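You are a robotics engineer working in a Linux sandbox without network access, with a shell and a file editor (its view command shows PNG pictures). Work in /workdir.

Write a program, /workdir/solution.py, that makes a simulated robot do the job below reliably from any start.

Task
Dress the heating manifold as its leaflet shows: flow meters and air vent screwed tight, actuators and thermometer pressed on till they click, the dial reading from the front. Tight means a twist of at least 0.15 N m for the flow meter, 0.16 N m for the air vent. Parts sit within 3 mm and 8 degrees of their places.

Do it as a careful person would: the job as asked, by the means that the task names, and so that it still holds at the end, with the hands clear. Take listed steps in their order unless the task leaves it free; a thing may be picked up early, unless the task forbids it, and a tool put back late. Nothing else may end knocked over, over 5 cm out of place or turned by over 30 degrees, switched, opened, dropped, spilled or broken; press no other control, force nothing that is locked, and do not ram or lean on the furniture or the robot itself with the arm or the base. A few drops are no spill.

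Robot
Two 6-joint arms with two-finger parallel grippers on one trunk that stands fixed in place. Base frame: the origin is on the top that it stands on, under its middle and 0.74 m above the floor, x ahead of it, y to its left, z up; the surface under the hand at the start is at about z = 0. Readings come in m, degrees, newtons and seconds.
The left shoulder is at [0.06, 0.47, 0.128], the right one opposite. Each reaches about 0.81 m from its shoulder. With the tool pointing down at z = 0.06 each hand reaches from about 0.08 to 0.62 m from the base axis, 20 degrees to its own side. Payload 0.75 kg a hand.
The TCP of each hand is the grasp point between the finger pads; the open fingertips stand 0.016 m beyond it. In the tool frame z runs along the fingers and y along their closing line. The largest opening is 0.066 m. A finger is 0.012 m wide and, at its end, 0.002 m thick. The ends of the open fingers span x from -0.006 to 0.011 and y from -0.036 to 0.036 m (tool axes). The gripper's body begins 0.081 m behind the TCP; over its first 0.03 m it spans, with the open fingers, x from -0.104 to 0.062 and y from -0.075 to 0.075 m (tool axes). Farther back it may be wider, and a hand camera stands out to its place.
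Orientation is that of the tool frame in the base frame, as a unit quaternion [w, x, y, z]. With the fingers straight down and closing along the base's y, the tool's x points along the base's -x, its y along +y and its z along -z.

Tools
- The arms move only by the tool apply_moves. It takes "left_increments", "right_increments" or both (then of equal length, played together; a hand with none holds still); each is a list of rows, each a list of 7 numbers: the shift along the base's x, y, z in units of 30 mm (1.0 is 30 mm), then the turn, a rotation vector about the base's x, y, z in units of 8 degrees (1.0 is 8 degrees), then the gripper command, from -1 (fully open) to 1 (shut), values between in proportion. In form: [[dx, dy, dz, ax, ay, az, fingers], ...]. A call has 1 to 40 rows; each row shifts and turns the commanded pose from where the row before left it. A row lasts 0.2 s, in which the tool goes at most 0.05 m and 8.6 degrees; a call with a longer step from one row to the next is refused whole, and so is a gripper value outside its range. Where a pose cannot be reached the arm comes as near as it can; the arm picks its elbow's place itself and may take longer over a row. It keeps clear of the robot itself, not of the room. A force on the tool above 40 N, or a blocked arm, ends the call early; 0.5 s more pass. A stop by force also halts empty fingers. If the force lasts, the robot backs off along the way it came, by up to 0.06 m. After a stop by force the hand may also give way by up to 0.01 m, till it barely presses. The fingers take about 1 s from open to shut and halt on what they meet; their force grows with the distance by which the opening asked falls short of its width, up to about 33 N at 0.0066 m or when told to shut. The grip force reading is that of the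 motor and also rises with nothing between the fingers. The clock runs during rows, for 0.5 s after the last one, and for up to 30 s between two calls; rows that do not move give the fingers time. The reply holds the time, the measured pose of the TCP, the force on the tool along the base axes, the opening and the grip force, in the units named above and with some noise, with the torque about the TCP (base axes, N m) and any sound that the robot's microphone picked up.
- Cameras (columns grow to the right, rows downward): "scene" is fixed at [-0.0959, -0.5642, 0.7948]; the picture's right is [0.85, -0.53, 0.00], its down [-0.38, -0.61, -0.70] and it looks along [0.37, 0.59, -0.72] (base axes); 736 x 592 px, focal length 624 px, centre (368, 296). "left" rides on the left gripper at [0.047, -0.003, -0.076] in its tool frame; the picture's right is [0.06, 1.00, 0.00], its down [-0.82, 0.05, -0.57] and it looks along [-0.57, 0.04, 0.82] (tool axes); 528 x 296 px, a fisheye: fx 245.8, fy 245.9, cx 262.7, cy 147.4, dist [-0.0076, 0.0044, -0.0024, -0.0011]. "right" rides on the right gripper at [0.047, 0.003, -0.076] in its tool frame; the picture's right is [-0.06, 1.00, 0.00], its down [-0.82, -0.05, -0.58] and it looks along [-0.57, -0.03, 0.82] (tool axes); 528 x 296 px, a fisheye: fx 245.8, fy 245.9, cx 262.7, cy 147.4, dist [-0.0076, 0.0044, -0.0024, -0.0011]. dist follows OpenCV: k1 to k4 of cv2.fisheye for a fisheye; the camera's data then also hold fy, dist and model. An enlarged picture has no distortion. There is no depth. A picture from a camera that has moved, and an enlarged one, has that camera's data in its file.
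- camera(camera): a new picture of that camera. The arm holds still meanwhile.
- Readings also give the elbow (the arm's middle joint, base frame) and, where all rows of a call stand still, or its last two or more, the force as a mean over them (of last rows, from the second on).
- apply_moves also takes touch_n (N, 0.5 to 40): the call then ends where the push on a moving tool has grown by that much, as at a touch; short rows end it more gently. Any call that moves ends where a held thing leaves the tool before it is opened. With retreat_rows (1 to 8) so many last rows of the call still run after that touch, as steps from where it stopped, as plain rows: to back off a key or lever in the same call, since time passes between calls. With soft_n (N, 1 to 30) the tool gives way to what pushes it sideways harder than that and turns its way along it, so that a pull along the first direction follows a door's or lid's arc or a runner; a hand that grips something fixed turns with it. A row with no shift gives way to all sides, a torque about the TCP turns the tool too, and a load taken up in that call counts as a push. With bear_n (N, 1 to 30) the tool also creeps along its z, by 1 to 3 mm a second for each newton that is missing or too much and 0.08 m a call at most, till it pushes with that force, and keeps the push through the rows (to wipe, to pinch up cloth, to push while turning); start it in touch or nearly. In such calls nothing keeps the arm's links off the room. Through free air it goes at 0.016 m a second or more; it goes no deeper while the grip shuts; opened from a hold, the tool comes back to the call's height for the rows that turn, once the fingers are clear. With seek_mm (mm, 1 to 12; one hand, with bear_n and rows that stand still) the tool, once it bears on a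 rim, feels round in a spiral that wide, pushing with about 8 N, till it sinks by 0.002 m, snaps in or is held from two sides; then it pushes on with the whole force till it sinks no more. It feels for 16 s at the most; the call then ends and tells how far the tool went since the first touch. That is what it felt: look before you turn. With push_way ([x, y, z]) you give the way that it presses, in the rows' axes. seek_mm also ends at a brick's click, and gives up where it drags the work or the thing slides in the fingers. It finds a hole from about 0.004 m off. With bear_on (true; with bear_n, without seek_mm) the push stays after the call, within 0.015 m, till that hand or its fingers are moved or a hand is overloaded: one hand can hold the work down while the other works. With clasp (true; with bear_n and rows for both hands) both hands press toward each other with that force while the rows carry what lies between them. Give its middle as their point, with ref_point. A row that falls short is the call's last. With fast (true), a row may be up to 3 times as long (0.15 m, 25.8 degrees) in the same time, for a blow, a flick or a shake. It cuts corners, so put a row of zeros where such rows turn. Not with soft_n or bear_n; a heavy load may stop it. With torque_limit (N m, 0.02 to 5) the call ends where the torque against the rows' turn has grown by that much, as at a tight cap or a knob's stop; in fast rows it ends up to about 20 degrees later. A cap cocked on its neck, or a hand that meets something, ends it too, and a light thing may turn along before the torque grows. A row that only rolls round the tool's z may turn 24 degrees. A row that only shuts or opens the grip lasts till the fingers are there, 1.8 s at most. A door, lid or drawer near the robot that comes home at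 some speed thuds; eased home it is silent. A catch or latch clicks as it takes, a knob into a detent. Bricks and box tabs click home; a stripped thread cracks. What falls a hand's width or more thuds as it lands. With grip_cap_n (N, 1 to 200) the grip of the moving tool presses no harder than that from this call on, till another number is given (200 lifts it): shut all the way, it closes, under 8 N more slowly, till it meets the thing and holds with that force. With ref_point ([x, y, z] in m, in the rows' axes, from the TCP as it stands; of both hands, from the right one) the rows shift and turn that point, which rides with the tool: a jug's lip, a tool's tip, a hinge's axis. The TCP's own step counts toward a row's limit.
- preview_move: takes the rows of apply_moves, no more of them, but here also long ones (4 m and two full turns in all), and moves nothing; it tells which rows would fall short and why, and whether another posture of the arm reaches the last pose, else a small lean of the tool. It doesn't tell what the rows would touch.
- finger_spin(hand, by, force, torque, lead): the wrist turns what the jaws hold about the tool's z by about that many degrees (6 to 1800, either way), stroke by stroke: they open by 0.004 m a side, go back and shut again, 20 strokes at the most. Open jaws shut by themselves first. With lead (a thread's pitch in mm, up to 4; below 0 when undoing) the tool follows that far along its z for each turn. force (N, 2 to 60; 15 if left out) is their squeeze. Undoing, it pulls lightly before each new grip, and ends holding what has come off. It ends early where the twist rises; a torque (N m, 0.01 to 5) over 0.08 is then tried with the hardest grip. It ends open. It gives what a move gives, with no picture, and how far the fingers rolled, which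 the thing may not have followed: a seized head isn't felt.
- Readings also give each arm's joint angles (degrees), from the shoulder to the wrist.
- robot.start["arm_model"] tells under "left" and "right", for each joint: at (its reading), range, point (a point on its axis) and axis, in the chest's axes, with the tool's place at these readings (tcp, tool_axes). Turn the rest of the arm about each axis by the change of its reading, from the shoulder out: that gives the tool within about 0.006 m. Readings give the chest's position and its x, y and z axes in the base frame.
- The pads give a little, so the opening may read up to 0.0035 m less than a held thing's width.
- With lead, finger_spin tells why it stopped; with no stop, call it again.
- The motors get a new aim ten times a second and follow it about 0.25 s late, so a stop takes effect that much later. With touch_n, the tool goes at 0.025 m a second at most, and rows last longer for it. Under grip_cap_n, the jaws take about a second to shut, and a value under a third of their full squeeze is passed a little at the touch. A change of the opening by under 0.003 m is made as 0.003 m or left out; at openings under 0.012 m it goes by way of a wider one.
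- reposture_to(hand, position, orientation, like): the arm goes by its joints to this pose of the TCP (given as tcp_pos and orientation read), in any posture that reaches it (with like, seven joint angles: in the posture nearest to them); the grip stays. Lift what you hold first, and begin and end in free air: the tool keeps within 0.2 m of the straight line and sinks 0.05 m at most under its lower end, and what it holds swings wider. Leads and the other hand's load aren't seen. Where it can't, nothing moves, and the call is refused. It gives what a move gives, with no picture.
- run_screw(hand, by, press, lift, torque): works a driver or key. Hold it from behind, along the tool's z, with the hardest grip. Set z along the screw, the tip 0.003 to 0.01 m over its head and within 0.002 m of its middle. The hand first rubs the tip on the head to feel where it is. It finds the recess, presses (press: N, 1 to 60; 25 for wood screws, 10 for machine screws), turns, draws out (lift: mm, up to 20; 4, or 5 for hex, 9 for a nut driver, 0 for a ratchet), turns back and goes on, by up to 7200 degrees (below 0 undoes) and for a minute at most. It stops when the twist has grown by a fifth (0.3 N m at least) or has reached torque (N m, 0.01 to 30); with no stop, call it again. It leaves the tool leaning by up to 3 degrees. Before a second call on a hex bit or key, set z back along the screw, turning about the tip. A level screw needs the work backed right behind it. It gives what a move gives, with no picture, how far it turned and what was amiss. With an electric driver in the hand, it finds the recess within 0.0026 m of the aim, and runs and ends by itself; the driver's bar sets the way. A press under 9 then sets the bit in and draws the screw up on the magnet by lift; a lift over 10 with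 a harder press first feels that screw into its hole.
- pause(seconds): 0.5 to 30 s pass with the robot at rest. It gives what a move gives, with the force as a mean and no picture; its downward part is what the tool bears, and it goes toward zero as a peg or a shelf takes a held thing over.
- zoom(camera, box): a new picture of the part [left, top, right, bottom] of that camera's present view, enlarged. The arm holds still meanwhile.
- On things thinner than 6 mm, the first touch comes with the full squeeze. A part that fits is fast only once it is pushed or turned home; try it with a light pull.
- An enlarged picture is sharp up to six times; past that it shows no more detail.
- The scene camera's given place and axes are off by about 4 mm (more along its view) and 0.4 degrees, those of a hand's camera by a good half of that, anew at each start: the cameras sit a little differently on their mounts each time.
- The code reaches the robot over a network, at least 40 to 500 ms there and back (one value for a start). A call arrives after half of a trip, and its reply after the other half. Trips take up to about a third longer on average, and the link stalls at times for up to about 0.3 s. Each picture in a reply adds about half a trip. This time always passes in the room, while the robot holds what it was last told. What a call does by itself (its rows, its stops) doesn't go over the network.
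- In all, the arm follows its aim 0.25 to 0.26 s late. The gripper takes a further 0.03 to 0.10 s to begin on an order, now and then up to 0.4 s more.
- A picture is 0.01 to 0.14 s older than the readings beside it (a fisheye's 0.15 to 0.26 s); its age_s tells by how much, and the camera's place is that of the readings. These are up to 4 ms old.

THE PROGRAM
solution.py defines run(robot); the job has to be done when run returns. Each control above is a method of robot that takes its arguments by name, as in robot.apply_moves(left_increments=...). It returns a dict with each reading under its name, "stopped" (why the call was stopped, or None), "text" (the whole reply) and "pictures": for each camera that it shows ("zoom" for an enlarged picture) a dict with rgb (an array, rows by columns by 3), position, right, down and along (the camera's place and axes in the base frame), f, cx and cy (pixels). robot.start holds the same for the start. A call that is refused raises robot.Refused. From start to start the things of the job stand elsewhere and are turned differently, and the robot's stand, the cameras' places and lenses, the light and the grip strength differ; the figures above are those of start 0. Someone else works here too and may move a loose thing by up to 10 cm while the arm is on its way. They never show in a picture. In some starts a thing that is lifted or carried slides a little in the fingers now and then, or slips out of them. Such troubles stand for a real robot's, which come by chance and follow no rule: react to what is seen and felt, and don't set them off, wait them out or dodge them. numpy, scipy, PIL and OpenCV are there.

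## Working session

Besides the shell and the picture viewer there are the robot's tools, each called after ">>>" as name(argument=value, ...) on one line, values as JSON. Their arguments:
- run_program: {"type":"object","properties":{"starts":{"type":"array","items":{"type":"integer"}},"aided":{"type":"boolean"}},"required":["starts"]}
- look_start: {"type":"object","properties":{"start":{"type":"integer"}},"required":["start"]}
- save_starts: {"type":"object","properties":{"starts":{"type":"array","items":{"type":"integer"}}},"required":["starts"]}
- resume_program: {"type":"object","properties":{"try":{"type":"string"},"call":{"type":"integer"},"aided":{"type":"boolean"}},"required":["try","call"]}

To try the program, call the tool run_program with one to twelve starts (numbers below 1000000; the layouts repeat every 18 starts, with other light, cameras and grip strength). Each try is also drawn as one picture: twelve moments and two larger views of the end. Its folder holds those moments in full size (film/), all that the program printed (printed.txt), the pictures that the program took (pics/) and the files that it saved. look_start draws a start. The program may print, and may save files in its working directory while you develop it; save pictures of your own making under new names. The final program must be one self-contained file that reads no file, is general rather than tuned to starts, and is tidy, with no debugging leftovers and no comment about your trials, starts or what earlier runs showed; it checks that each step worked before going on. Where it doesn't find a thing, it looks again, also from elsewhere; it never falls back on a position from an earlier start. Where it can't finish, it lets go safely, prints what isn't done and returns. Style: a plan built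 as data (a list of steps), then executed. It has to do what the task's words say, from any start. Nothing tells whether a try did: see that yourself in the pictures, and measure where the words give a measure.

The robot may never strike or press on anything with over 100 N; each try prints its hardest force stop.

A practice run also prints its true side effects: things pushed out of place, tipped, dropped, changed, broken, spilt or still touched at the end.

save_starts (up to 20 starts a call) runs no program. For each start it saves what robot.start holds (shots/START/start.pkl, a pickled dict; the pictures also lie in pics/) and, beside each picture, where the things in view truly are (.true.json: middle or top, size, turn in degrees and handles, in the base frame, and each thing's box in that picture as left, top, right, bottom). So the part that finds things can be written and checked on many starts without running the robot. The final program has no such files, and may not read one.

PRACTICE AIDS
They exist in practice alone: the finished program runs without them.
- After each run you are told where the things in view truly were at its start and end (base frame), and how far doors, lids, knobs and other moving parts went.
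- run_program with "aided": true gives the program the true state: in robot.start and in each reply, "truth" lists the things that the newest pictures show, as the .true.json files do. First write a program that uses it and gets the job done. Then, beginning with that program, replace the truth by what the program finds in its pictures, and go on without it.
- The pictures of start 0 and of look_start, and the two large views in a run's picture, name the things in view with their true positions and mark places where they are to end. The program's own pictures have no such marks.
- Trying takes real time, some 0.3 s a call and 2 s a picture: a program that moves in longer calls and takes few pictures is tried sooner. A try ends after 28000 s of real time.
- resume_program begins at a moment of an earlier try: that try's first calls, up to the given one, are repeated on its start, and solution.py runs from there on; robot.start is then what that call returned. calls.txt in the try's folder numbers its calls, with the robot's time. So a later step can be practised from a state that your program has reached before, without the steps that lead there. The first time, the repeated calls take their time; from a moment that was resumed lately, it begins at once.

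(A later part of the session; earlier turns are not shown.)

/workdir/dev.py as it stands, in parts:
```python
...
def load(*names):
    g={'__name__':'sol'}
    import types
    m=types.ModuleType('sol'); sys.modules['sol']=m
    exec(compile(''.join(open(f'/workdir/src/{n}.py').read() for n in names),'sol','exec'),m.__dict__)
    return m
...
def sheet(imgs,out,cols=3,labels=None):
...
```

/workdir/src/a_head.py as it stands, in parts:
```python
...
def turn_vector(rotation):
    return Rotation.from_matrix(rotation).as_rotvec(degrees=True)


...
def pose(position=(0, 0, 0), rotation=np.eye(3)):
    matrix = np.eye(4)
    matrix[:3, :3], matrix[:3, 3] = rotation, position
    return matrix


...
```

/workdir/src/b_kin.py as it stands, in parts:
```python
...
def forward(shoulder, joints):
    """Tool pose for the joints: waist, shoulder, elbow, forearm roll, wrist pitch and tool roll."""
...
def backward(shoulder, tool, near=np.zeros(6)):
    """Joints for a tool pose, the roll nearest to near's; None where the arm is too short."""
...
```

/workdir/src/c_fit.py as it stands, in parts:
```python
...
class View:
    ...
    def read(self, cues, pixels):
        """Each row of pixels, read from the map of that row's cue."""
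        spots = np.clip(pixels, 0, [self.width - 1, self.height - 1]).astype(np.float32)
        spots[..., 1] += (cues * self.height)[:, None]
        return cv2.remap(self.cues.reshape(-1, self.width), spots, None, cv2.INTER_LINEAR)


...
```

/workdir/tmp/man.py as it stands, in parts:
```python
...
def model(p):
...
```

>>> run_program(starts=[8,11])

```text
start 8: the program ran to its end; ended at 135 s after 88 calls; force stops 0; side effects: none; picture: runs/008_start8/film.png
truly, at the start (base frame, m): heating manifold middle [0.32, -0.017, 0.061], turned -91.0 degrees; adapter ring middle [0.265, 0.383, 0.017], turned -124.0 degrees; adapter ring middle [0.218, 0.186, 0.017], turned 10.0 degrees; adapter ring middle [0.205, 0.278, 0.017], turned 152.0 degrees; actuator middle [0.385, 0.337, 0.036], turned -91.0 degrees; actuator middle [0.384, 0.262, 0.036], turned -91.0 degrees; actuator middle [0.383, 0.187, 0.036], turned -91.0 degrees; flow meter middle [0.387, -0.243, 0.049], turned -91.0 degrees; flow meter middle [0.386, -0.303, 0.049], turned -91.0 degrees; flow meter middle [0.386, -0.363, 0.049], turned -91.0 degrees; air vent middle [0.277, -0.251, 0.046], turned -91.0 degrees; dial thermometer middle [0.276, -0.341, 0.03], turned -91.0 degrees; manifold kit board middle [0.34, -0.017, 0.017], turned -91.0 degrees; manifold leaflet middle [0.655, -0.042, 0.133], turned -96.0 degrees
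truly, at the end (base frame, m): heating manifold middle [0.32, -0.017, 0.061], turned -91.0 degrees; adapter ring middle [0.265, 0.383, 0.017], turned -124.0 degrees; adapter ring middle [0.218, 0.186, 0.017], turned 10.0 degrees; adapter ring middle [0.205, 0.278, 0.017], turned 152.0 degrees; actuator middle [0.385, 0.337, 0.036], turned -91.0 degrees; actuator middle [0.384, 0.262, 0.036], turned -91.0 degrees; actuator middle [0.383, 0.187, 0.036], turned -91.0 degrees; flow meter middle [0.387, -0.243, 0.049], turned -91.0 degrees; flow meter middle [0.386, -0.303, 0.049], turned -91.0 degrees; flow meter middle [0.386, -0.363, 0.049], turned -91.0 degrees; air vent middle [0.277, -0.251, 0.046], turned -91.0 degrees; dial thermometer middle [0.276, -0.341, 0.03], turned -91.0 degrees; manifold kit board middle [0.34, -0.017, 0.017], turned -91.0 degrees; manifold leaflet middle [0.655, -0.042, 0.133], turned -96.0 degrees; wax tin middle [0.23, 0.635, 0.01], turned -90.0 degrees

start 11: the program ran to its end; ended at 143 s after 88 calls; force stops 0; side effects: none; picture: runs/008_start11/film.png
truly, at the start (base frame, m): heating manifold middle [0.318, 0.028, 0.061], turned -176.0 degrees; adapter ring middle [0.219, 0.367, 0.017], turned -27.0 degrees; adapter ring middle [0.223, 0.254, 0.017], turned -130.0 degrees; adapter ring middle [0.288, 0.251, 0.017], turned 33.0 degrees; actuator middle [0.384, 0.332, 0.036], turned -92.0 degrees; actuator middle [0.382, 0.257, 0.036], turned -92.0 degrees; actuator middle [0.38, 0.182, 0.036], turned -92.0 degrees; flow meter middle [0.379, -0.248, 0.049], turned -92.0 degrees; flow meter middle [0.377, -0.308, 0.049], turned -92.0 degrees; flow meter middle [0.375, -0.368, 0.049], turned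 -92.0 degrees; air vent middle [0.268, -0.255, 0.046], turned -92.0 degrees; dial thermometer middle [0.266, -0.345, 0.03], turned -92.0 degrees; manifold kit board middle [0.335, -0.022, 0.017], turned -92.0 degrees; manifold leaflet middle [0.643, -0.092, 0.133], turned -84.0 degrees
truly, at the end (base frame, m): heating manifold middle [0.318, 0.028, 0.061], turned -176.0 degrees; adapter ring middle [0.219, 0.367, 0.017], turned -27.0 degrees; adapter ring middle [0.223, 0.254, 0.017], turned -130.0 degrees; adapter ring middle [0.288, 0.251, 0.017], turned 33.0 degrees; actuator middle [0.384, 0.332, 0.036], turned -92.0 degrees; actuator middle [0.382, 0.257, 0.036], turned -92.0 degrees; actuator middle [0.38, 0.182, 0.036], turned -92.0 degrees; flow meter middle [0.379, -0.248, 0.049], turned -92.0 degrees; flow meter middle [0.377, -0.308, 0.049], turned -92.0 degrees; flow meter middle [0.375, -0.368, 0.049], turned -92.0 degrees; air vent middle [0.268, -0.255, 0.046], turned -92.0 degrees; dial thermometer middle [0.266, -0.345, 0.03], turned -92.0 degrees; manifold leaflet middle [0.643, -0.092, 0.133], turned -84.0 degrees; manifold kit board middle [0.335, -0.022, 0.017], turned -92.0 degrees; wax tin middle [0.23, 0.635, 0.01], turned -90.0 degrees
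```

```bash
cd /workdir; cat > tmp/fr.py <<'EOF'
import sys; sys.path.insert(0,'/workdir')
from dev import *
S=load('a_head','b_kin'); globals().update({k:v for k,v in S.__dict__.items() if not k.startswith('__')})
try: import matplotlib; print('mpl')
except Exception as e: print(e)
SG={'left':-1,'right':1}; SH={h:np.array([0.06,-SG[h]*0.47,0.128]) for h in SG}
def rd(r,h):
    Q=r[h+'_orientation']; return pose(r[h+'_tcp_pos'],Rotation.from_quat([*Q[1:],Q[0]]).as_matrix())
ims=[]
for d in sorted(glob.glob('runs/008*')):
    L=pickle.load(open(d+'/log.pkl','rb'))
    for h in SG:
        C=np.array([backward(SH[h],c[h]) for c,r,n in L]); Q=np.array([backward(SH[h],rd(r,h)) for c,r,n in L])
        tau=[]
        for (c,r,n),q in zip(L,Q):
            T=forward(SH[h],q); J=[]
            for e in np.eye(6):
                T2=forward(SH[h],q+e*1e-3); J.append(np.r_[T2[:3,3]-T[:3,3],np.radians(turn_vector(T2[:3,:3]@T[:3,:3].T))]/np.radians(1e-3))
            tau.append(np.array(J)@np.r_[r[h+'_wrist_force'],r[h+'_moment']])
        tau=np.array(tau)
        reach=np.array([np.hypot(*(np.array(r[h+'_tcp_pos'])-SH[h])[:2]) for c,r,n in L])
        for j in range(6):
            im=np.full((240,300,3),255,np.uint8); cv2.line(im,(0,120),(300,120),(150,150,150)); cv2.line(im,(150,0),(150,240),(150,150,150))
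            for yy in (-1,-.5,.5,1): cv2.line(im,(0,int(120-yy*90)),(300,int(120-yy*90)),(220,220,220))
            for x,y,rr in zip(np.diff(Q[:,j]),(C-Q)[1:,j],reach[1:]):
                k=int(np.clip((rr-0.2)/0.3,0,1)*255)
                cv2.circle(im,(int(150+np.clip(x,-2.9,2.9)*50),int(120-y*90)),2,(k,0,255-k),-1)
            ims.append(im)
            k=np.polyfit((C-Q)[:,j],tau[:,j],1); print(d,h,j,'tau=k*lag+b',k.round(2),'rms lag from tau %.3f'%np.std((C-Q)[:,j]-(tau[:,j]-k[1])/k[0]))
sheet(ims,'tmp/b.png',6)
EOF
python3 tmp/fr.py
```

```text
No module named 'matplotlib'
runs/008_start11 left 0 tau=k*lag+b [-0.22 -0.04] rms lag from tau 0.953
runs/008_start11 left 1 tau=k*lag+b [-0.95  0.52] rms lag from tau 1.052
runs/008_start11 left 2 tau=k*lag+b [-4.03 -1.27] rms lag from tau 0.418
runs/008_start11 left 3 tau=k*lag+b [-0.16  0.06] rms lag from tau 1.041
runs/008_start11 left 4 tau=k*lag+b [-0.28 -0.27] rms lag from tau 4.985
runs/008_start11 left 5 tau=k*lag+b [-0.01 -0.01] rms lag from tau 4.497
runs/008_start11 right 0 tau=k*lag+b [-0.13  0.06] rms lag from tau 1.760
runs/008_start11 right 1 tau=k*lag+b [-0.85  0.64] rms lag from tau 0.926
runs/008_start11 right 2 tau=k*lag+b [-3.2  -0.29] rms lag from tau 0.487
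runs/008_start11 right 3 tau=k*lag+b [-0.3  -0.12] rms lag from tau 0.516
runs/008_start11 right 4 tau=k*lag+b [ 0.01 -0.21] rms lag from tau 155.271
runs/008_start11 right 5 tau=k*lag+b [-0.03  0.01] rms lag from tau 1.093
runs/008_start8 left 0 tau=k*lag+b [-0.24 -0.04] rms lag from tau 0.894
runs/008_start8 left 1 tau=k*lag+b [-0.81  0.54] rms lag from tau 1.219
runs/008_start8 left 2 tau=k*lag+b [-3.44 -1.64] rms lag from tau 0.506
runs/008_start8 left 3 tau=k*lag+b [-0.08  0.05] rms lag from tau 1.768
runs/008_start8 left 4 tau=k*lag+b [ 0.08 -0.3 ] rms lag from tau 17.845
runs/008_start8 left 5 tau=k*lag+b [-0.02 -0.01] rms lag from tau 1.510
runs/008_start8 right 0 tau=k*lag+b [-0.25  0.12] rms lag from tau 0.843
runs/008_start8 right 1 tau=k*lag+b [-0.91  0.82] rms lag from tau 0.889
runs/008_start8 right 2 tau=k*lag+b [-2.72 -1.28] rms lag from tau 0.656
runs/008_start8 right 3 tau=k*lag+b [-0.22 -0.14] rms lag from tau 0.583
runs/008_start8 right 4 tau=k*lag+b [-0.24 -0.3 ] rms lag from tau 5.995
runs/008_start8 right 5 tau=k*lag+b [-0.02  0.01] rms lag from tau 1.584
```

View /workdir/tmp/b.png

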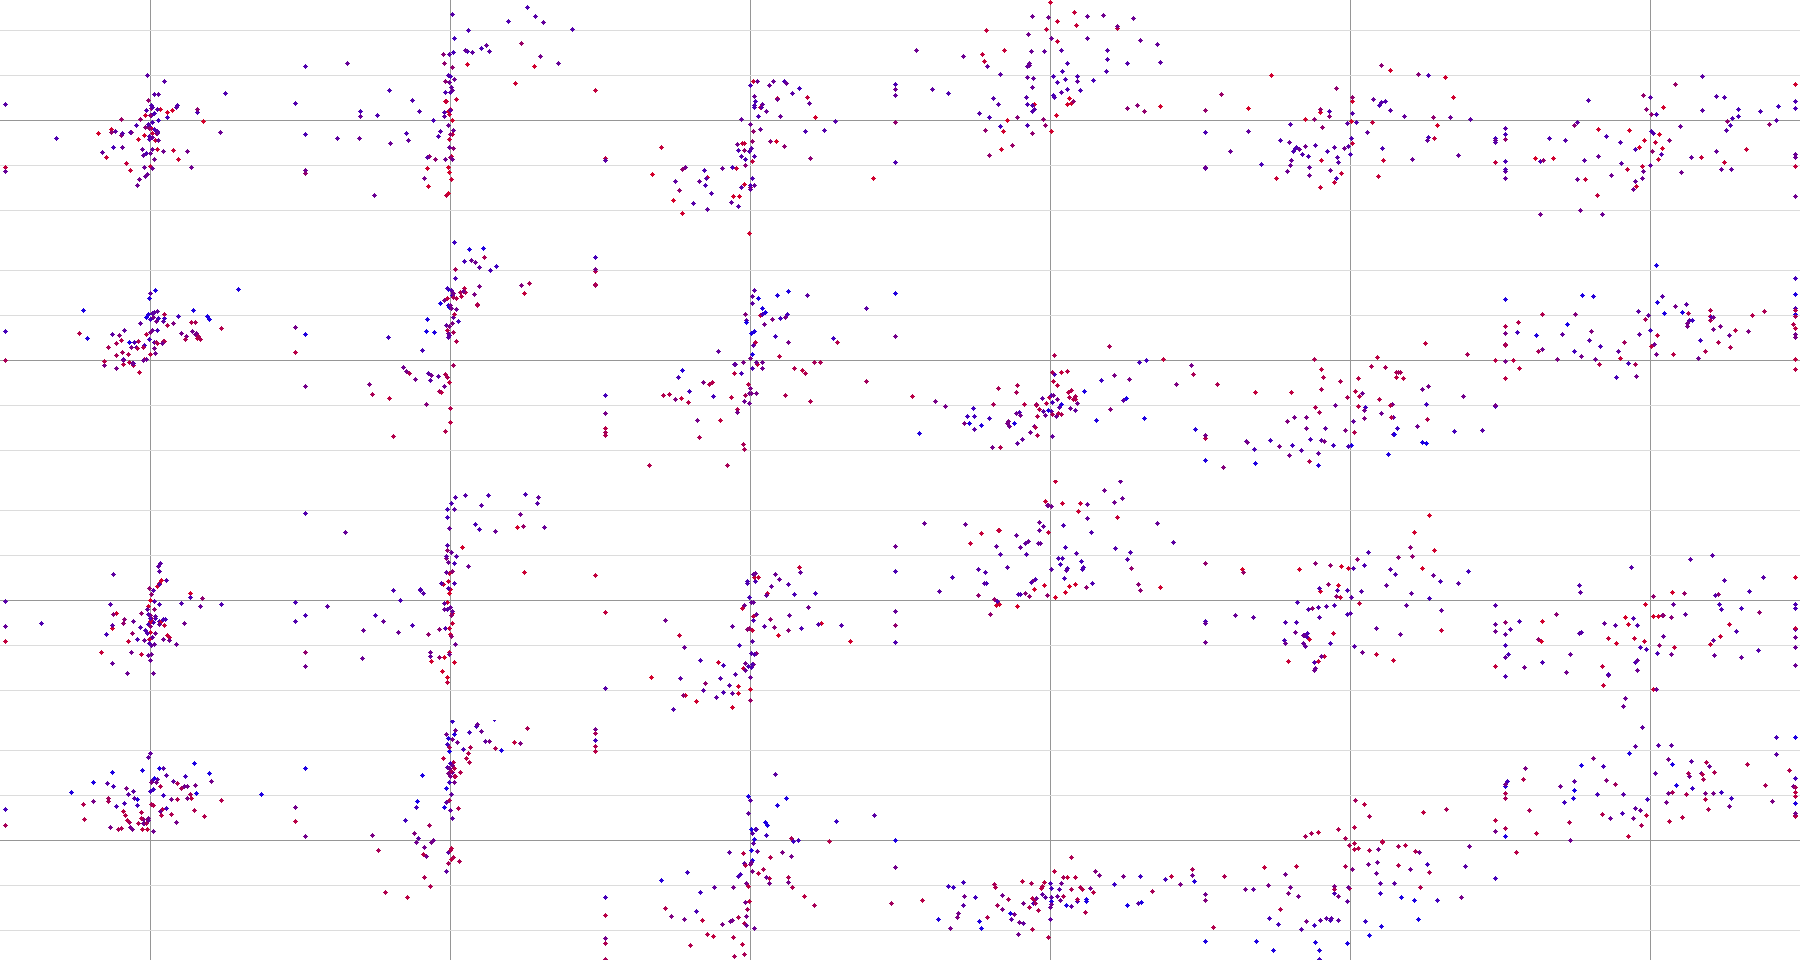

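```bash
cd /workdir; cat >> tmp/fr.py <<'EOF'
print('====')
L=pickle.load(open('runs/008_start8/log.pkl','rb')); h='left'
C=np.array([backward(SH[h],c[h]) for c,r,n in L]); Q=np.array([backward(SH[h],rd(r,h)) for c,r,n in L])
for i in range(1,34):
    c,r,n=L[i]; T=rd(r,h)
    print(n,'dC',C[i]-C[i-1],'dQ',Q[i]-Q[i-1],'lag',C[i]-Q[i],r[h+'_wrist_force'],r[h+'_moment'])
EOF
python3 tmp/fr.py | sed -n '/====/,$p' | sed 's/  */ /g'
```

```text
====
3 dC [ 0.18 0.26 0.03 0.55 -0.74 -0.24] dQ [ 0.19 0.24 -0.22 0.3 -0.22 -0.09] lag [ 0.18 0.58 -0.97 0.08 0.16 -0.05] [-9.5, 4.4, -1.5] [0.1, 0.35, -0.02]
3 dC [-0.18 -0.51 1.14 0.46 -1.97 -2.59] dQ [ 0.01 -0.01 0.57 0.39 -2.15 -2.17] lag [-0.01 0.08 -0.4 0.15 0.34 -0.47] [7.3, -3.7, 4.0] [0.22, 0.29, -0.03]
3 dC [-0.19 2.09 -0.58 -0.34 2.2 0.36] dQ [ 0.04 1.36 0.02 -0.31 1.6 0.08] lag [-0.23 0.81 -0.99 0.11 0.94 -0.18] [-5.8, 3.2, -0.5] [-0.13, -0.32, -0.05]
3 dC [ 0.14 -1.75 -0.55 -1.17 1.11 3.81] dQ [-0.02 -0.15 -0.35 -1. 1.3 3.38] lag [-0.07 -0.8 -1.19 -0.05 0.75 0.25] [5.1, -1.9, -5.8] [-0.03, -0.31, 0.01]
3 dC [ 0.51 -0.1 -1.16 0.19 -0.54 -0.93] dQ [ 0.22 -0.04 -1.28 0.11 -0.17 -0.49] lag [ 0.21 -0.86 -1.06 0.03 0.37 -0.19] [2.2, -0.8, -4.1] [0.07, 0.34, -0.01]
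3 dC [-1.28 0.25 2.23 0.02 -0.86 0.72] dQ [-0.75 0.08 1.42 -0.12 -0.59 0.44] lag [-0.32 -0.69 -0.26 0.17 0.1 0.09] [15.1, -7.1, 3.6] [0.19, 0.26, 0.01]
3 dC [ 1.21 -0.05 -2.57 -0.9 1.69 -0.11] dQ [ 0.81 -0.11 -1.97 -0.66 1.45 0.16] lag [ 0.08 -0.64 -0.86 -0.07 0.35 -0.19] [-3.7, 1.3, -6.2] [-0.04, -0.33, -0.03]
3 dC [-0.44 -0.41 2.42 -1.06 -1.02 -0.97] dQ [ 0.01 -0.36 2.02 -1.07 -1.02 -0.67] lag [-0.37 -0.68 -0.46 -0.06 0.34 -0.48] [17.6, -6.5, 2.2] [0.22, 0.28, -0.06]
3 dC [ 0.66 0.58 -1.74 0.74 1.89 -0.22] dQ [ 0.14 0.04 -1.07 0.51 1.68 -0.43] lag [ 0.15 -0.15 -1.13 0.17 0.55 -0.27] [-5.1, 2.6, -6.5] [-0.2, -0.26, 0.04]
3 dC [-0.97 0.08 -0.14 2.18 -0.23 -2.12] dQ [-0.67 -0.05 -0.24 2.21 -0.02 -2.15] lag [-0.15 -0.03 -1.04 0.13 0.35 -0.24] [-5.6, 2.2, -5.4] [-0.08, -0.01, 0.02]
12 dC [ 9.38 -30.98 35.75 -0.67 -5.78 9.92] dQ [ 9.25 -30.83 34.4 -0.59 -5.2 9.78] lag [-0.03 -0.18 0.31 0.06 -0.24 -0.1 ] [9.7, -3.9, 1.1] [0.0, -0.35, 0.01]
3 dC [-0.16 -0.86 0.01 -1.12 -1.09 2.19] dQ [ 0.07 -0.75 0.12 -1.05 -1.08 2. ] lag [-0.25 -0.28 0.2 -0.01 -0.25 0.09] [10.2, -2.3, 3.4] [0.16, 0.33, 0.0]
3 dC [ 0.3 -0.19 0.74 0.53 0.04 -3.54] dQ [ 0.26 -0.59 0.89 0.29 -0.06 -2.84] lag [-0.22 0.12 0.06 0.23 -0.16 -0.61] [10.4, -3.0, 2.8] [-0.05, 0.19, -0.02]
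3 dC [ 0.31 0.83 -1.32 0.82 1.76 2.35] dQ [ 0.31 -0.05 -0.52 0.63 1.58 1.84] lag [-0.22 1. -0.73 0.43 0.01 -0.1 ] [-6.8, 0.9, -5.2] [-0.17, -0.28, 0.05]
3 dC [-0.46 0.37 -0.94 0.6 -1.27 -2.76] dQ [-0.25 0.59 -1. 0.84 -0.84 -2.16] lag [-0.44 0.78 -0.67 0.18 -0.42 -0.7 ] [-6.8, 1.6, -2.7] [0.03, 0.33, -0.04]
3 dC [ 0.46 -1.18 0.8 -0.74 -0.98 2.01] dQ [ 0.24 -0.08 -0.05 -0.62 -0.71 1.43] lag [-0.22 -0.32 0.18 0.06 -0.69 -0.11] [7.9, -1.6, 1.0] [0.01, 0.36, -0.01]
3 dC [ 0.11 1.18 1.2 -1.15 3.38 2.78] dQ [ 0.1 -0.06 1.31 -1.27 2.38 2.99] lag [-0.21 0.92 0.07 0.18 0.31 -0.33] [0.7, 0.2, 3.0] [0.0, -0.34, -0.02]
3 dC [-1.04 -0.42 -0.04 0.42 -2.07 -3.88] dQ [-0.87 0.1 -0.01 0.21 -1.31 -3.7 ] lag [-0.38 0.4 0.03 0.39 -0.44 -0.5 ] [0.1, 0.9, 1.1] [0.02, 0.37, -0.02]
3 dC [ 0.34 0.94 -0.74 0.51 -0.43 0.06] dQ [ 0.2 0.51 -0.21 0.31 -0.39 0.15] lag [-0.24 0.84 -0.5 0.59 -0.48 -0.6 ] [-8.9, 0.8, -3.4] [-0.06, 0.21, 0.05]
3 dC [-0.05 -2.5 0.67 0.4 -0.75 1.95] dQ [-0.02 -1.49 -0.04 0.64 -0.85 1.39] lag [-0.27 -0.17 0.21 0.34 -0.38 -0.04] [10.1, -1.4, 3.2] [0.04, 0.32, 0.02]
3 dC [ 1.11 1.27 -1.76 0.36 1.06 -0.67] dQ [ 0.82 0.03 -0.53 0.35 0.3 -0.19] lag [ 0.02 1.07 -1.03 0.35 0.38 -0.53] [-7.7, 1.4, -5.8] [-0.16, -0.31, -0.02]
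12 dC [ -7.73 27.4 -29.29 -0.62 4.18 49.7 ] dQ [ -7.25 28.2 -30.19 -1.04 5.3 49.49] lag [-0.46 0.27 -0.14 0.77 -0.73 -0.31] [-7.0, 3.3, -2.3] [0.07, 0.07, 0.0]
3 dC [ 0.02 -1.22 0.03 -0.05 0.9 -1.37] dQ [-0.01 -0.05 0.07 -0.03 0.2 -0.95] lag [-0.44 -0.91 -0.18 0.75 -0.03 -0.74] [11.4, -4.9, -1.4] [-0.07, -0.34, 0.01]
3 dC [ 0.41 1.19 -1.63 0.68 -0.04 0.7 ] dQ [ 0.39 -0.02 -1.42 0.12 0.53 0.48] lag [-0.42 0.3 -0.39 1.31 -0.61 -0.52] [-13.4, 4.4, -4.8] [-0.2, -0.3, 0.04]
3 dC [-1.13 -0.17 0.81 0.37 -0.71 1.85] dQ [-0.97 0.01 0.35 0.61 -0.63 1.6 ] lag [-0.58 0.12 0.07 1.08 -0.69 -0.27] [5.5, -2.6, 5.5] [0.09, 0.34, 0.03]
3 dC [ 0.4 0.06 0.35 -1.7 -0.01 -1.61] dQ [ 0.02 -0.02 0.18 -1.37 -0.32 -0.94] lag [-0.2 0.21 0.25 0.74 -0.37 -0.95] [-0.4, -0.3, 0.8] [0.01, -0.27, -0.02]
3 dC [-0.02 -0.59 0.1 0.59 -1.54 0.38] dQ [ 0.02 0.01 0.1 0.25 -1.23 -0.1 ] lag [-0.24 -0.39 0.25 1.07 -0.68 -0.46] [7.9, -3.8, 3.4] [0.06, 0.34, 0.01]
3 dC [ 0.2 -0.21 -0.5 -0.07 0.88 1.46] dQ [ 0.36 -0.02 -0.16 -0.1 0.88 1.41] lag [-0.39 -0.58 -0.09 1.1 -0.68 -0.41] [-6.0, 1.2, -6.3] [-0.04, -0.31, 0.03]
3 dC [ 0.35 2.38 -1.22 0.45 -0.58 -0.52] dQ [ 0.21 1.5 -0.62 0.57 -0.81 0.06] lag [-0.25 0.31 -0.69 0.98 -0.44 -0.99] [-12.2, 4.9, -3.3] [0.0, 0.19, -0.01]
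3 dC [-0.52 -0.64 2.05 -1.94 1.94 -0.26] dQ [-0.17 -0.02 0.99 -1.59 1.84 -0.82] lag [-0.6 -0.32 0.36 0.62 -0.34 -0.43] [5.7, -2.0, 2.0] [-0.06, -0.32, -0.01]
3 dC [ 0.61 0.11 -0.66 1.63 -0.8 1.16] dQ [ 0.29 0.05 0.04 1.34 -0.51 1.22] lag [-0.28 -0.26 -0.34 0.91 -0.63 -0.49] [-2.4, 0.0, -1.3] [0.02, 0.33, 0.04]
3 dC [-0.61 0.29 -0.56 -1.15 0.48 -0.26] dQ [-0.42 -0.14 -0.13 -1. -0.19 -0.32] lag [-0.46 0.17 -0.76 0.77 0.03 -0.43] [-6.2, 3.9, -2.3] [0.0, -0.17, 0.0]
12 dC [ -0.34 -12.51 16. 1.2 -3.98 -60.09] dQ [ -0.54 -11.75 15.51 1.62 -4.36 -60.27] lag [-0.26 -0.59 -0.28 0.35 0.41 -0.25] [13.2, -4.5, 2.9] [0.06, 0.37, 0.02]
```

```bash
cd /workdir; python3 - <<'EOF'
s=open('tmp/fr.py').read()
s=s[:s.index("print('====')")]
a=s.index("        for j in range(6):")
s=s[:a]+'''        for j in range(6):
            sc=[1.5,8,5,1,1.2,0.12][j]
            im=np.full((200,300,3),255,np.uint8); cv2.line(im,(0,100),(300,100),(150,150,150)); cv2.line(im,(150,0),(150,200),(150,150,150))
            dq=np.diff(Q[:,j]); t=-tau[1:,j]
            for x,y,rr in zip(dq,t,reach[1:]):
                k=int(np.clip((rr-0.2)/0.3,0,1)*255)
                cv2.circle(im,(int(150+np.clip(x,-2.9,2.9)*50),int(100-y/sc*100)),2,(k,0,255-k),-1)
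            ims.append(im)
            sm=np.array([n==3 for c,r,n in L])[1:]
            dl=np.diff((C-Q)[:,j])[sm]; dt=np.diff(-tau[:,j])[sm]
            print(d[-7:],h,j,'K %.2f..%.2f'%(dl@dt/(dl@dl),dt@dt/(dl@dt)),'fric+ %.2f(%.2f) - %.2f(%.2f)'%(t[dq>.25].mean(),t[dq>.25].std(),t[dq<-.25].mean(),t[dq<-.25].std()))
sheet(ims,'tmp/b.png',6)
'''
exec(s)
EOF
```

```text
No module named 'matplotlib'
start11 left 0 K 0.66..2.41 fric+ 0.15(0.20) - -0.17(0.15)
start11 left 1 K 1.21..4.20 fric+ -0.17(0.85) - -0.76(1.01)
start11 left 2 K 5.46..8.51 fric+ 2.34(0.97) - -2.70(0.96)
start11 left 3 K 0.55..1.36 fric+ 0.13(0.10) - -0.12(0.15)
start11 left 4 K 0.61..68.05 fric+ 0.13(1.40) - 0.44(1.34)
start11 left 5 K 0.02..0.85 fric+ 0.02(0.03) - -0.00(0.03)
start11 right 0 K 0.51..3.78 fric+ 0.08(0.24) - -0.13(0.21)
start11 right 1 K 1.12..3.68 fric+ -0.15(0.66) - -0.72(0.85)
start11 right 2 K 5.17..7.11 fric+ 1.92(1.01) - -2.11(1.26)
start11 right 3 K 0.45..1.41 fric+ 0.10(0.13) - -0.13(0.13)
start11 right 4 K 1.19..26.88 fric+ 0.58(1.43) - -0.13(1.21)
start11 right 5 K 0.04..0.72 fric+ 0.01(0.03) - -0.02(0.03)
_start8 left 0 K 0.71..2.29 fric+ 0.18(0.16) - -0.16(0.19)
_start8 left 1 K 1.13..3.88 fric+ -0.03(0.83) - -0.69(0.93)
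_start8 left 2 K 5.31..8.14 fric+ 2.47(1.00) - -2.23(1.22)
_start8 left 3 K 0.41..2.92 fric+ 0.08(0.13) - -0.09(0.13)
_start8 left 4 K -0.64..-45.82 fric+ 0.23(1.31) - 0.56(1.33)
_start8 left 5 K 0.06..0.26 fric+ 0.01(0.03) - -0.02(0.03)
_start8 right 0 K 0.82..3.08 fric+ 0.12(0.20) - -0.11(0.19)
_start8 right 1 K 1.17..4.00 fric+ -0.06(0.84) - -0.83(0.97)
_start8 right 2 K 5.03..6.97 fric+ 2.06(1.21) - -2.38(1.03)
_start8 right 3 K 0.39..1.72 fric+ 0.04(0.12) - -0.07(0.13)
_start8 right 4 K 1.27..24.90 fric+ 0.63(1.33) - -0.43(1.31)
_start8 right 5 K 0.02..0.77 fric+ 0.01(0.03) - -0.02(0.03)
```

View /workdir/tmp/b.png

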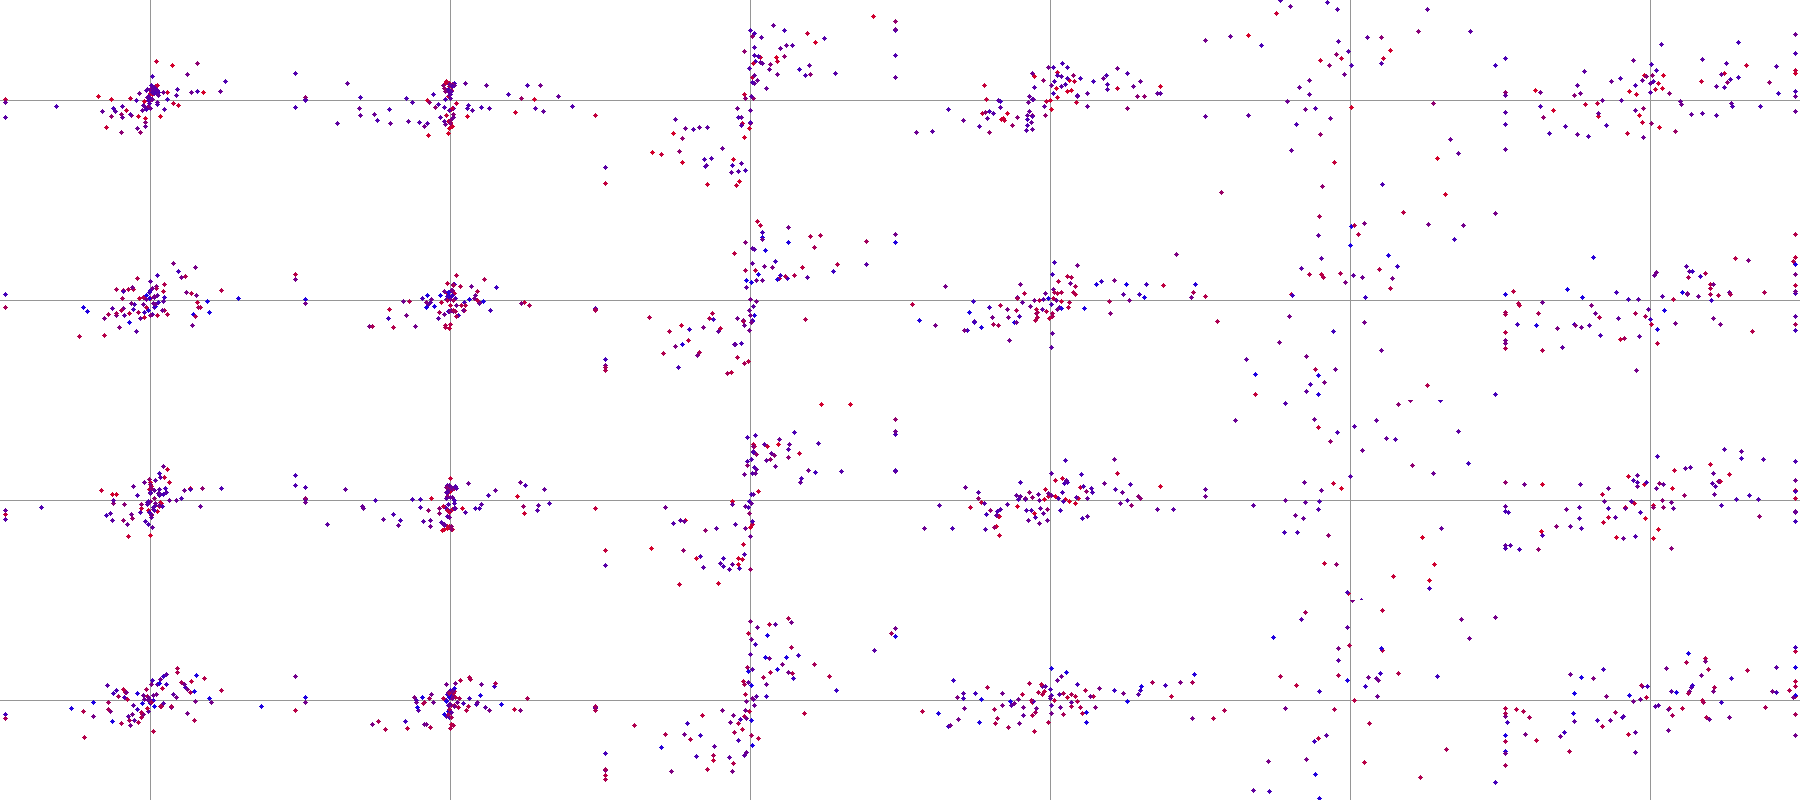

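```bash
cd /workdir; python3 - <<'EOF'
for back in (0.2,0.0):
  s=open('tmp/fr.py').read()
  s=s[:s.index("print('====')")]
  s=s.replace("np.r_[T2[:3,3]-T[:3,3],",f"np.r_[(T2[:3,3]-T[:3,3]-{back}*(T2[:3,2]-T[:3,2]))*(1 if e[:3].any() else 0),")
  a=s.index("        for j in range(6):")
  s=s[:a]+'''        for j in range(6):
            sc=[1.5,5,5,0.6,0.6,0.12][j]
            im=np.full((200,300,3),255,np.uint8); cv2.line(im,(0,100),(300,100),(150,150,150)); cv2.line(im,(150,0),(150,200),(150,150,150))
            dq=np.diff(Q[:,j]); t=-tau[1:,j]
            for x,y,rr in zip(dq,t,reach[1:]):
                k=int(np.clip((rr-0.2)/0.3,0,1)*255)
                cv2.circle(im,(int(150+np.clip(x,-2.9,2.9)*50),int(100-y/sc*100)),2,(k,0,255-k),-1)
            ims.append(im)
            sm=np.array([n==3 for c,r,n in L])[1:]
            dl=np.diff((C-Q)[:,j])[sm]; dt=np.diff(-tau[:,j])[sm]
            if h=='left' and j<5: print(d[-7:],h,j,'K %.2f..%.2f'%(dl@dt/(dl@dl),dt@dt/(dl@dt)),'fric+ %.2f(%.2f) - %.2f(%.2f)'%(t[dq>.25].mean(),t[dq>.25].std(),t[dq<-.25].mean(),t[dq<-.25].std()))
if back: sheet(ims[:12],'tmp/b.png',6)
'''
  exec(s)
EOF
```

```text
No module named 'matplotlib'
start11 left 0 K 0.62..2.46 fric+ 0.15(0.20) - -0.17(0.14)
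start11 left 1 K 3.05..3.30 fric+ 1.16(0.24) - -2.16(0.87)
start11 left 2 K 3.10..3.78 fric+ 1.19(0.23) - -1.58(0.20)
start11 left 3 K 0.47..0.82 fric+ 0.13(0.05) - -0.10(0.06)
start11 left 4 K 0.80..1.95 fric+ 0.21(0.16) - -0.21(0.15)
_start8 left 0 K 0.65..2.37 fric+ 0.18(0.15) - -0.16(0.19)
_start8 left 1 K 2.93..3.15 fric+ 1.19(0.33) - -2.13(0.94)
_start8 left 2 K 2.76..3.77 fric+ 1.19(0.15) - -1.51(0.25)
_start8 left 3 K 0.41..0.83 fric+ 0.07(0.04) - -0.07(0.05)
_start8 left 4 K 0.82..1.89 fric+ 0.27(0.12) - -0.25(0.17)
No module named 'matplotlib'
start11 left 0 K 0.66..2.41 fric+ 0.15(0.20) - -0.17(0.15)
start11 left 1 K 1.21..4.20 fric+ -0.17(0.85) - -0.76(1.01)
start11 left 2 K 5.46..8.51 fric+ 2.34(0.97) - -2.70(0.96)
start11 left 3 K 0.47..0.82 fric+ 0.13(0.05) - -0.10(0.06)
start11 left 4 K 0.80..1.95 fric+ 0.21(0.16) - -0.21(0.15)
_start8 left 0 K 0.71..2.29 fric+ 0.18(0.16) - -0.16(0.19)
_start8 left 1 K 1.13..3.88 fric+ -0.03(0.83) - -0.69(0.93)
_start8 left 2 K 5.31..8.14 fric+ 2.47(1.00) - -2.23(1.22)
_start8 left 3 K 0.41..0.83 fric+ 0.07(0.04) - -0.07(0.05)
_start8 left 4 K 0.82..1.89 fric+ 0.27(0.12) - -0.25(0.17)
```

View /workdir/tmp/b.png

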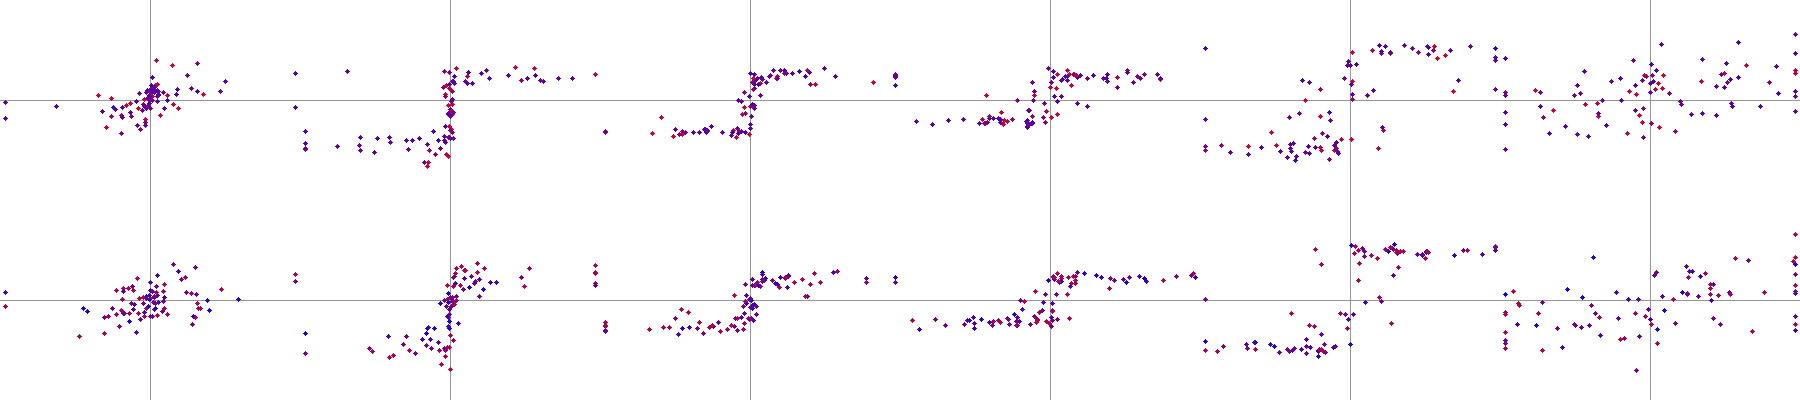

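```bash
cd /workdir
python3 - <<'EOF'
import json,numpy as np
for s in range(18):
    T=[t for c in ('scene','left','right') for t in json.load(open(f'shots/{s}/pics/000_{c}.true.json'))['things'] if t['name']=='heating manifold'][0]
    a=np.radians(T['yaw']); R=np.array([[np.cos(a),-np.sin(a)],[np.sin(a),np.cos(a)]])
    o=f"{s:2d} {T['centre'][:2]} {T['yaw']:5.0f} "
    for y in (0.0475,-0.0475):
        for x in (-0.0648,-0.0048,0.0552,0.1182):
            p=R@[x,y]+T['centre'][:2]
            o+=' %3d/%3d'%tuple(1000*np.hypot(*(p-[0.06,sy])) for sy in (0.47,-0.47))
        o+=' |'
    print(o)
EOF
```

```text
 0 [0.313, 0.009]   -18  446/581 490/587 538/599 590/618 | 517/487 556/494 598/508 646/529 |
 1 [0.313, -0.027]   -91  527/589 577/538 628/489 684/440 | 478/548 532/493 588/439 647/383 |
 2 [0.316, 0.041]   -11  421/604 461/616 506/633 556/656 | 498/510 532/524 571/544 616/571 |
 3 [0.326, 0.037]     0  434/589 465/612 501/640 544/674 | 520/501 546/528 577/560 615/598 |
 4 [0.321, -0.01]   -91  518/608 567/557 617/507 672/458 | 466/567 520/512 575/457 633/402 |
 5 [0.322, -0.111]   -90  601/524 654/477 707/433 764/392 | 558/474 614/422 671/371 731/322 |
 6 [0.307, -0.062]    10  526/476 539/510 558/549 584/593 | 620/398 631/438 647/483 670/532 |
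 7 [0.335, -0.02]  -103  551/604 591/548 634/493 682/438 | 482/577 527/519 575/460 627/400 |
 8 [0.32, -0.017]   -91  523/602 572/550 623/501 678/452 | 472/560 526/505 581/451 639/396 |
 9 [0.31, -0.045]  -171  638/504 619/460 605/421 597/386 | 551/571 528/533 512/499 502/470 |
10 [0.326, -0.118]   -90  609/521 662/474 715/431 772/391 | 566/470 622/418 679/368 739/320 |
11 [0.318, 0.028]  -176  584/559 556/523 534/492 517/465 | 504/635 472/604 445/577 425/554 |
12 [0.325, -0.005]   -90  515/615 564/564 615/515 670/466 | 464/572 518/517 573/463 631/409 |
13 [0.331, -0.023]  -178  635/524 607/486 584/453 566/424 | 555/598 522/565 496/537 474/513 |
14 [0.311, -0.017]   -89  515/597 566/547 618/498 674/450 | 468/555 524/500 580/446 639/392 |
15 [0.311, -0.016]   -91  517/598 567/546 618/496 673/447 | 467/558 521/502 577/448 636/392 |
16 [0.317, -0.045]    10  513/496 528/530 549/568 577/612 | 607/418 620/458 638/502 662/551 |
17 [0.325, -0.005]   -90  515/615 564/564 615/515 670/466 | 464/572 518/517 573/463 631/409 |
```

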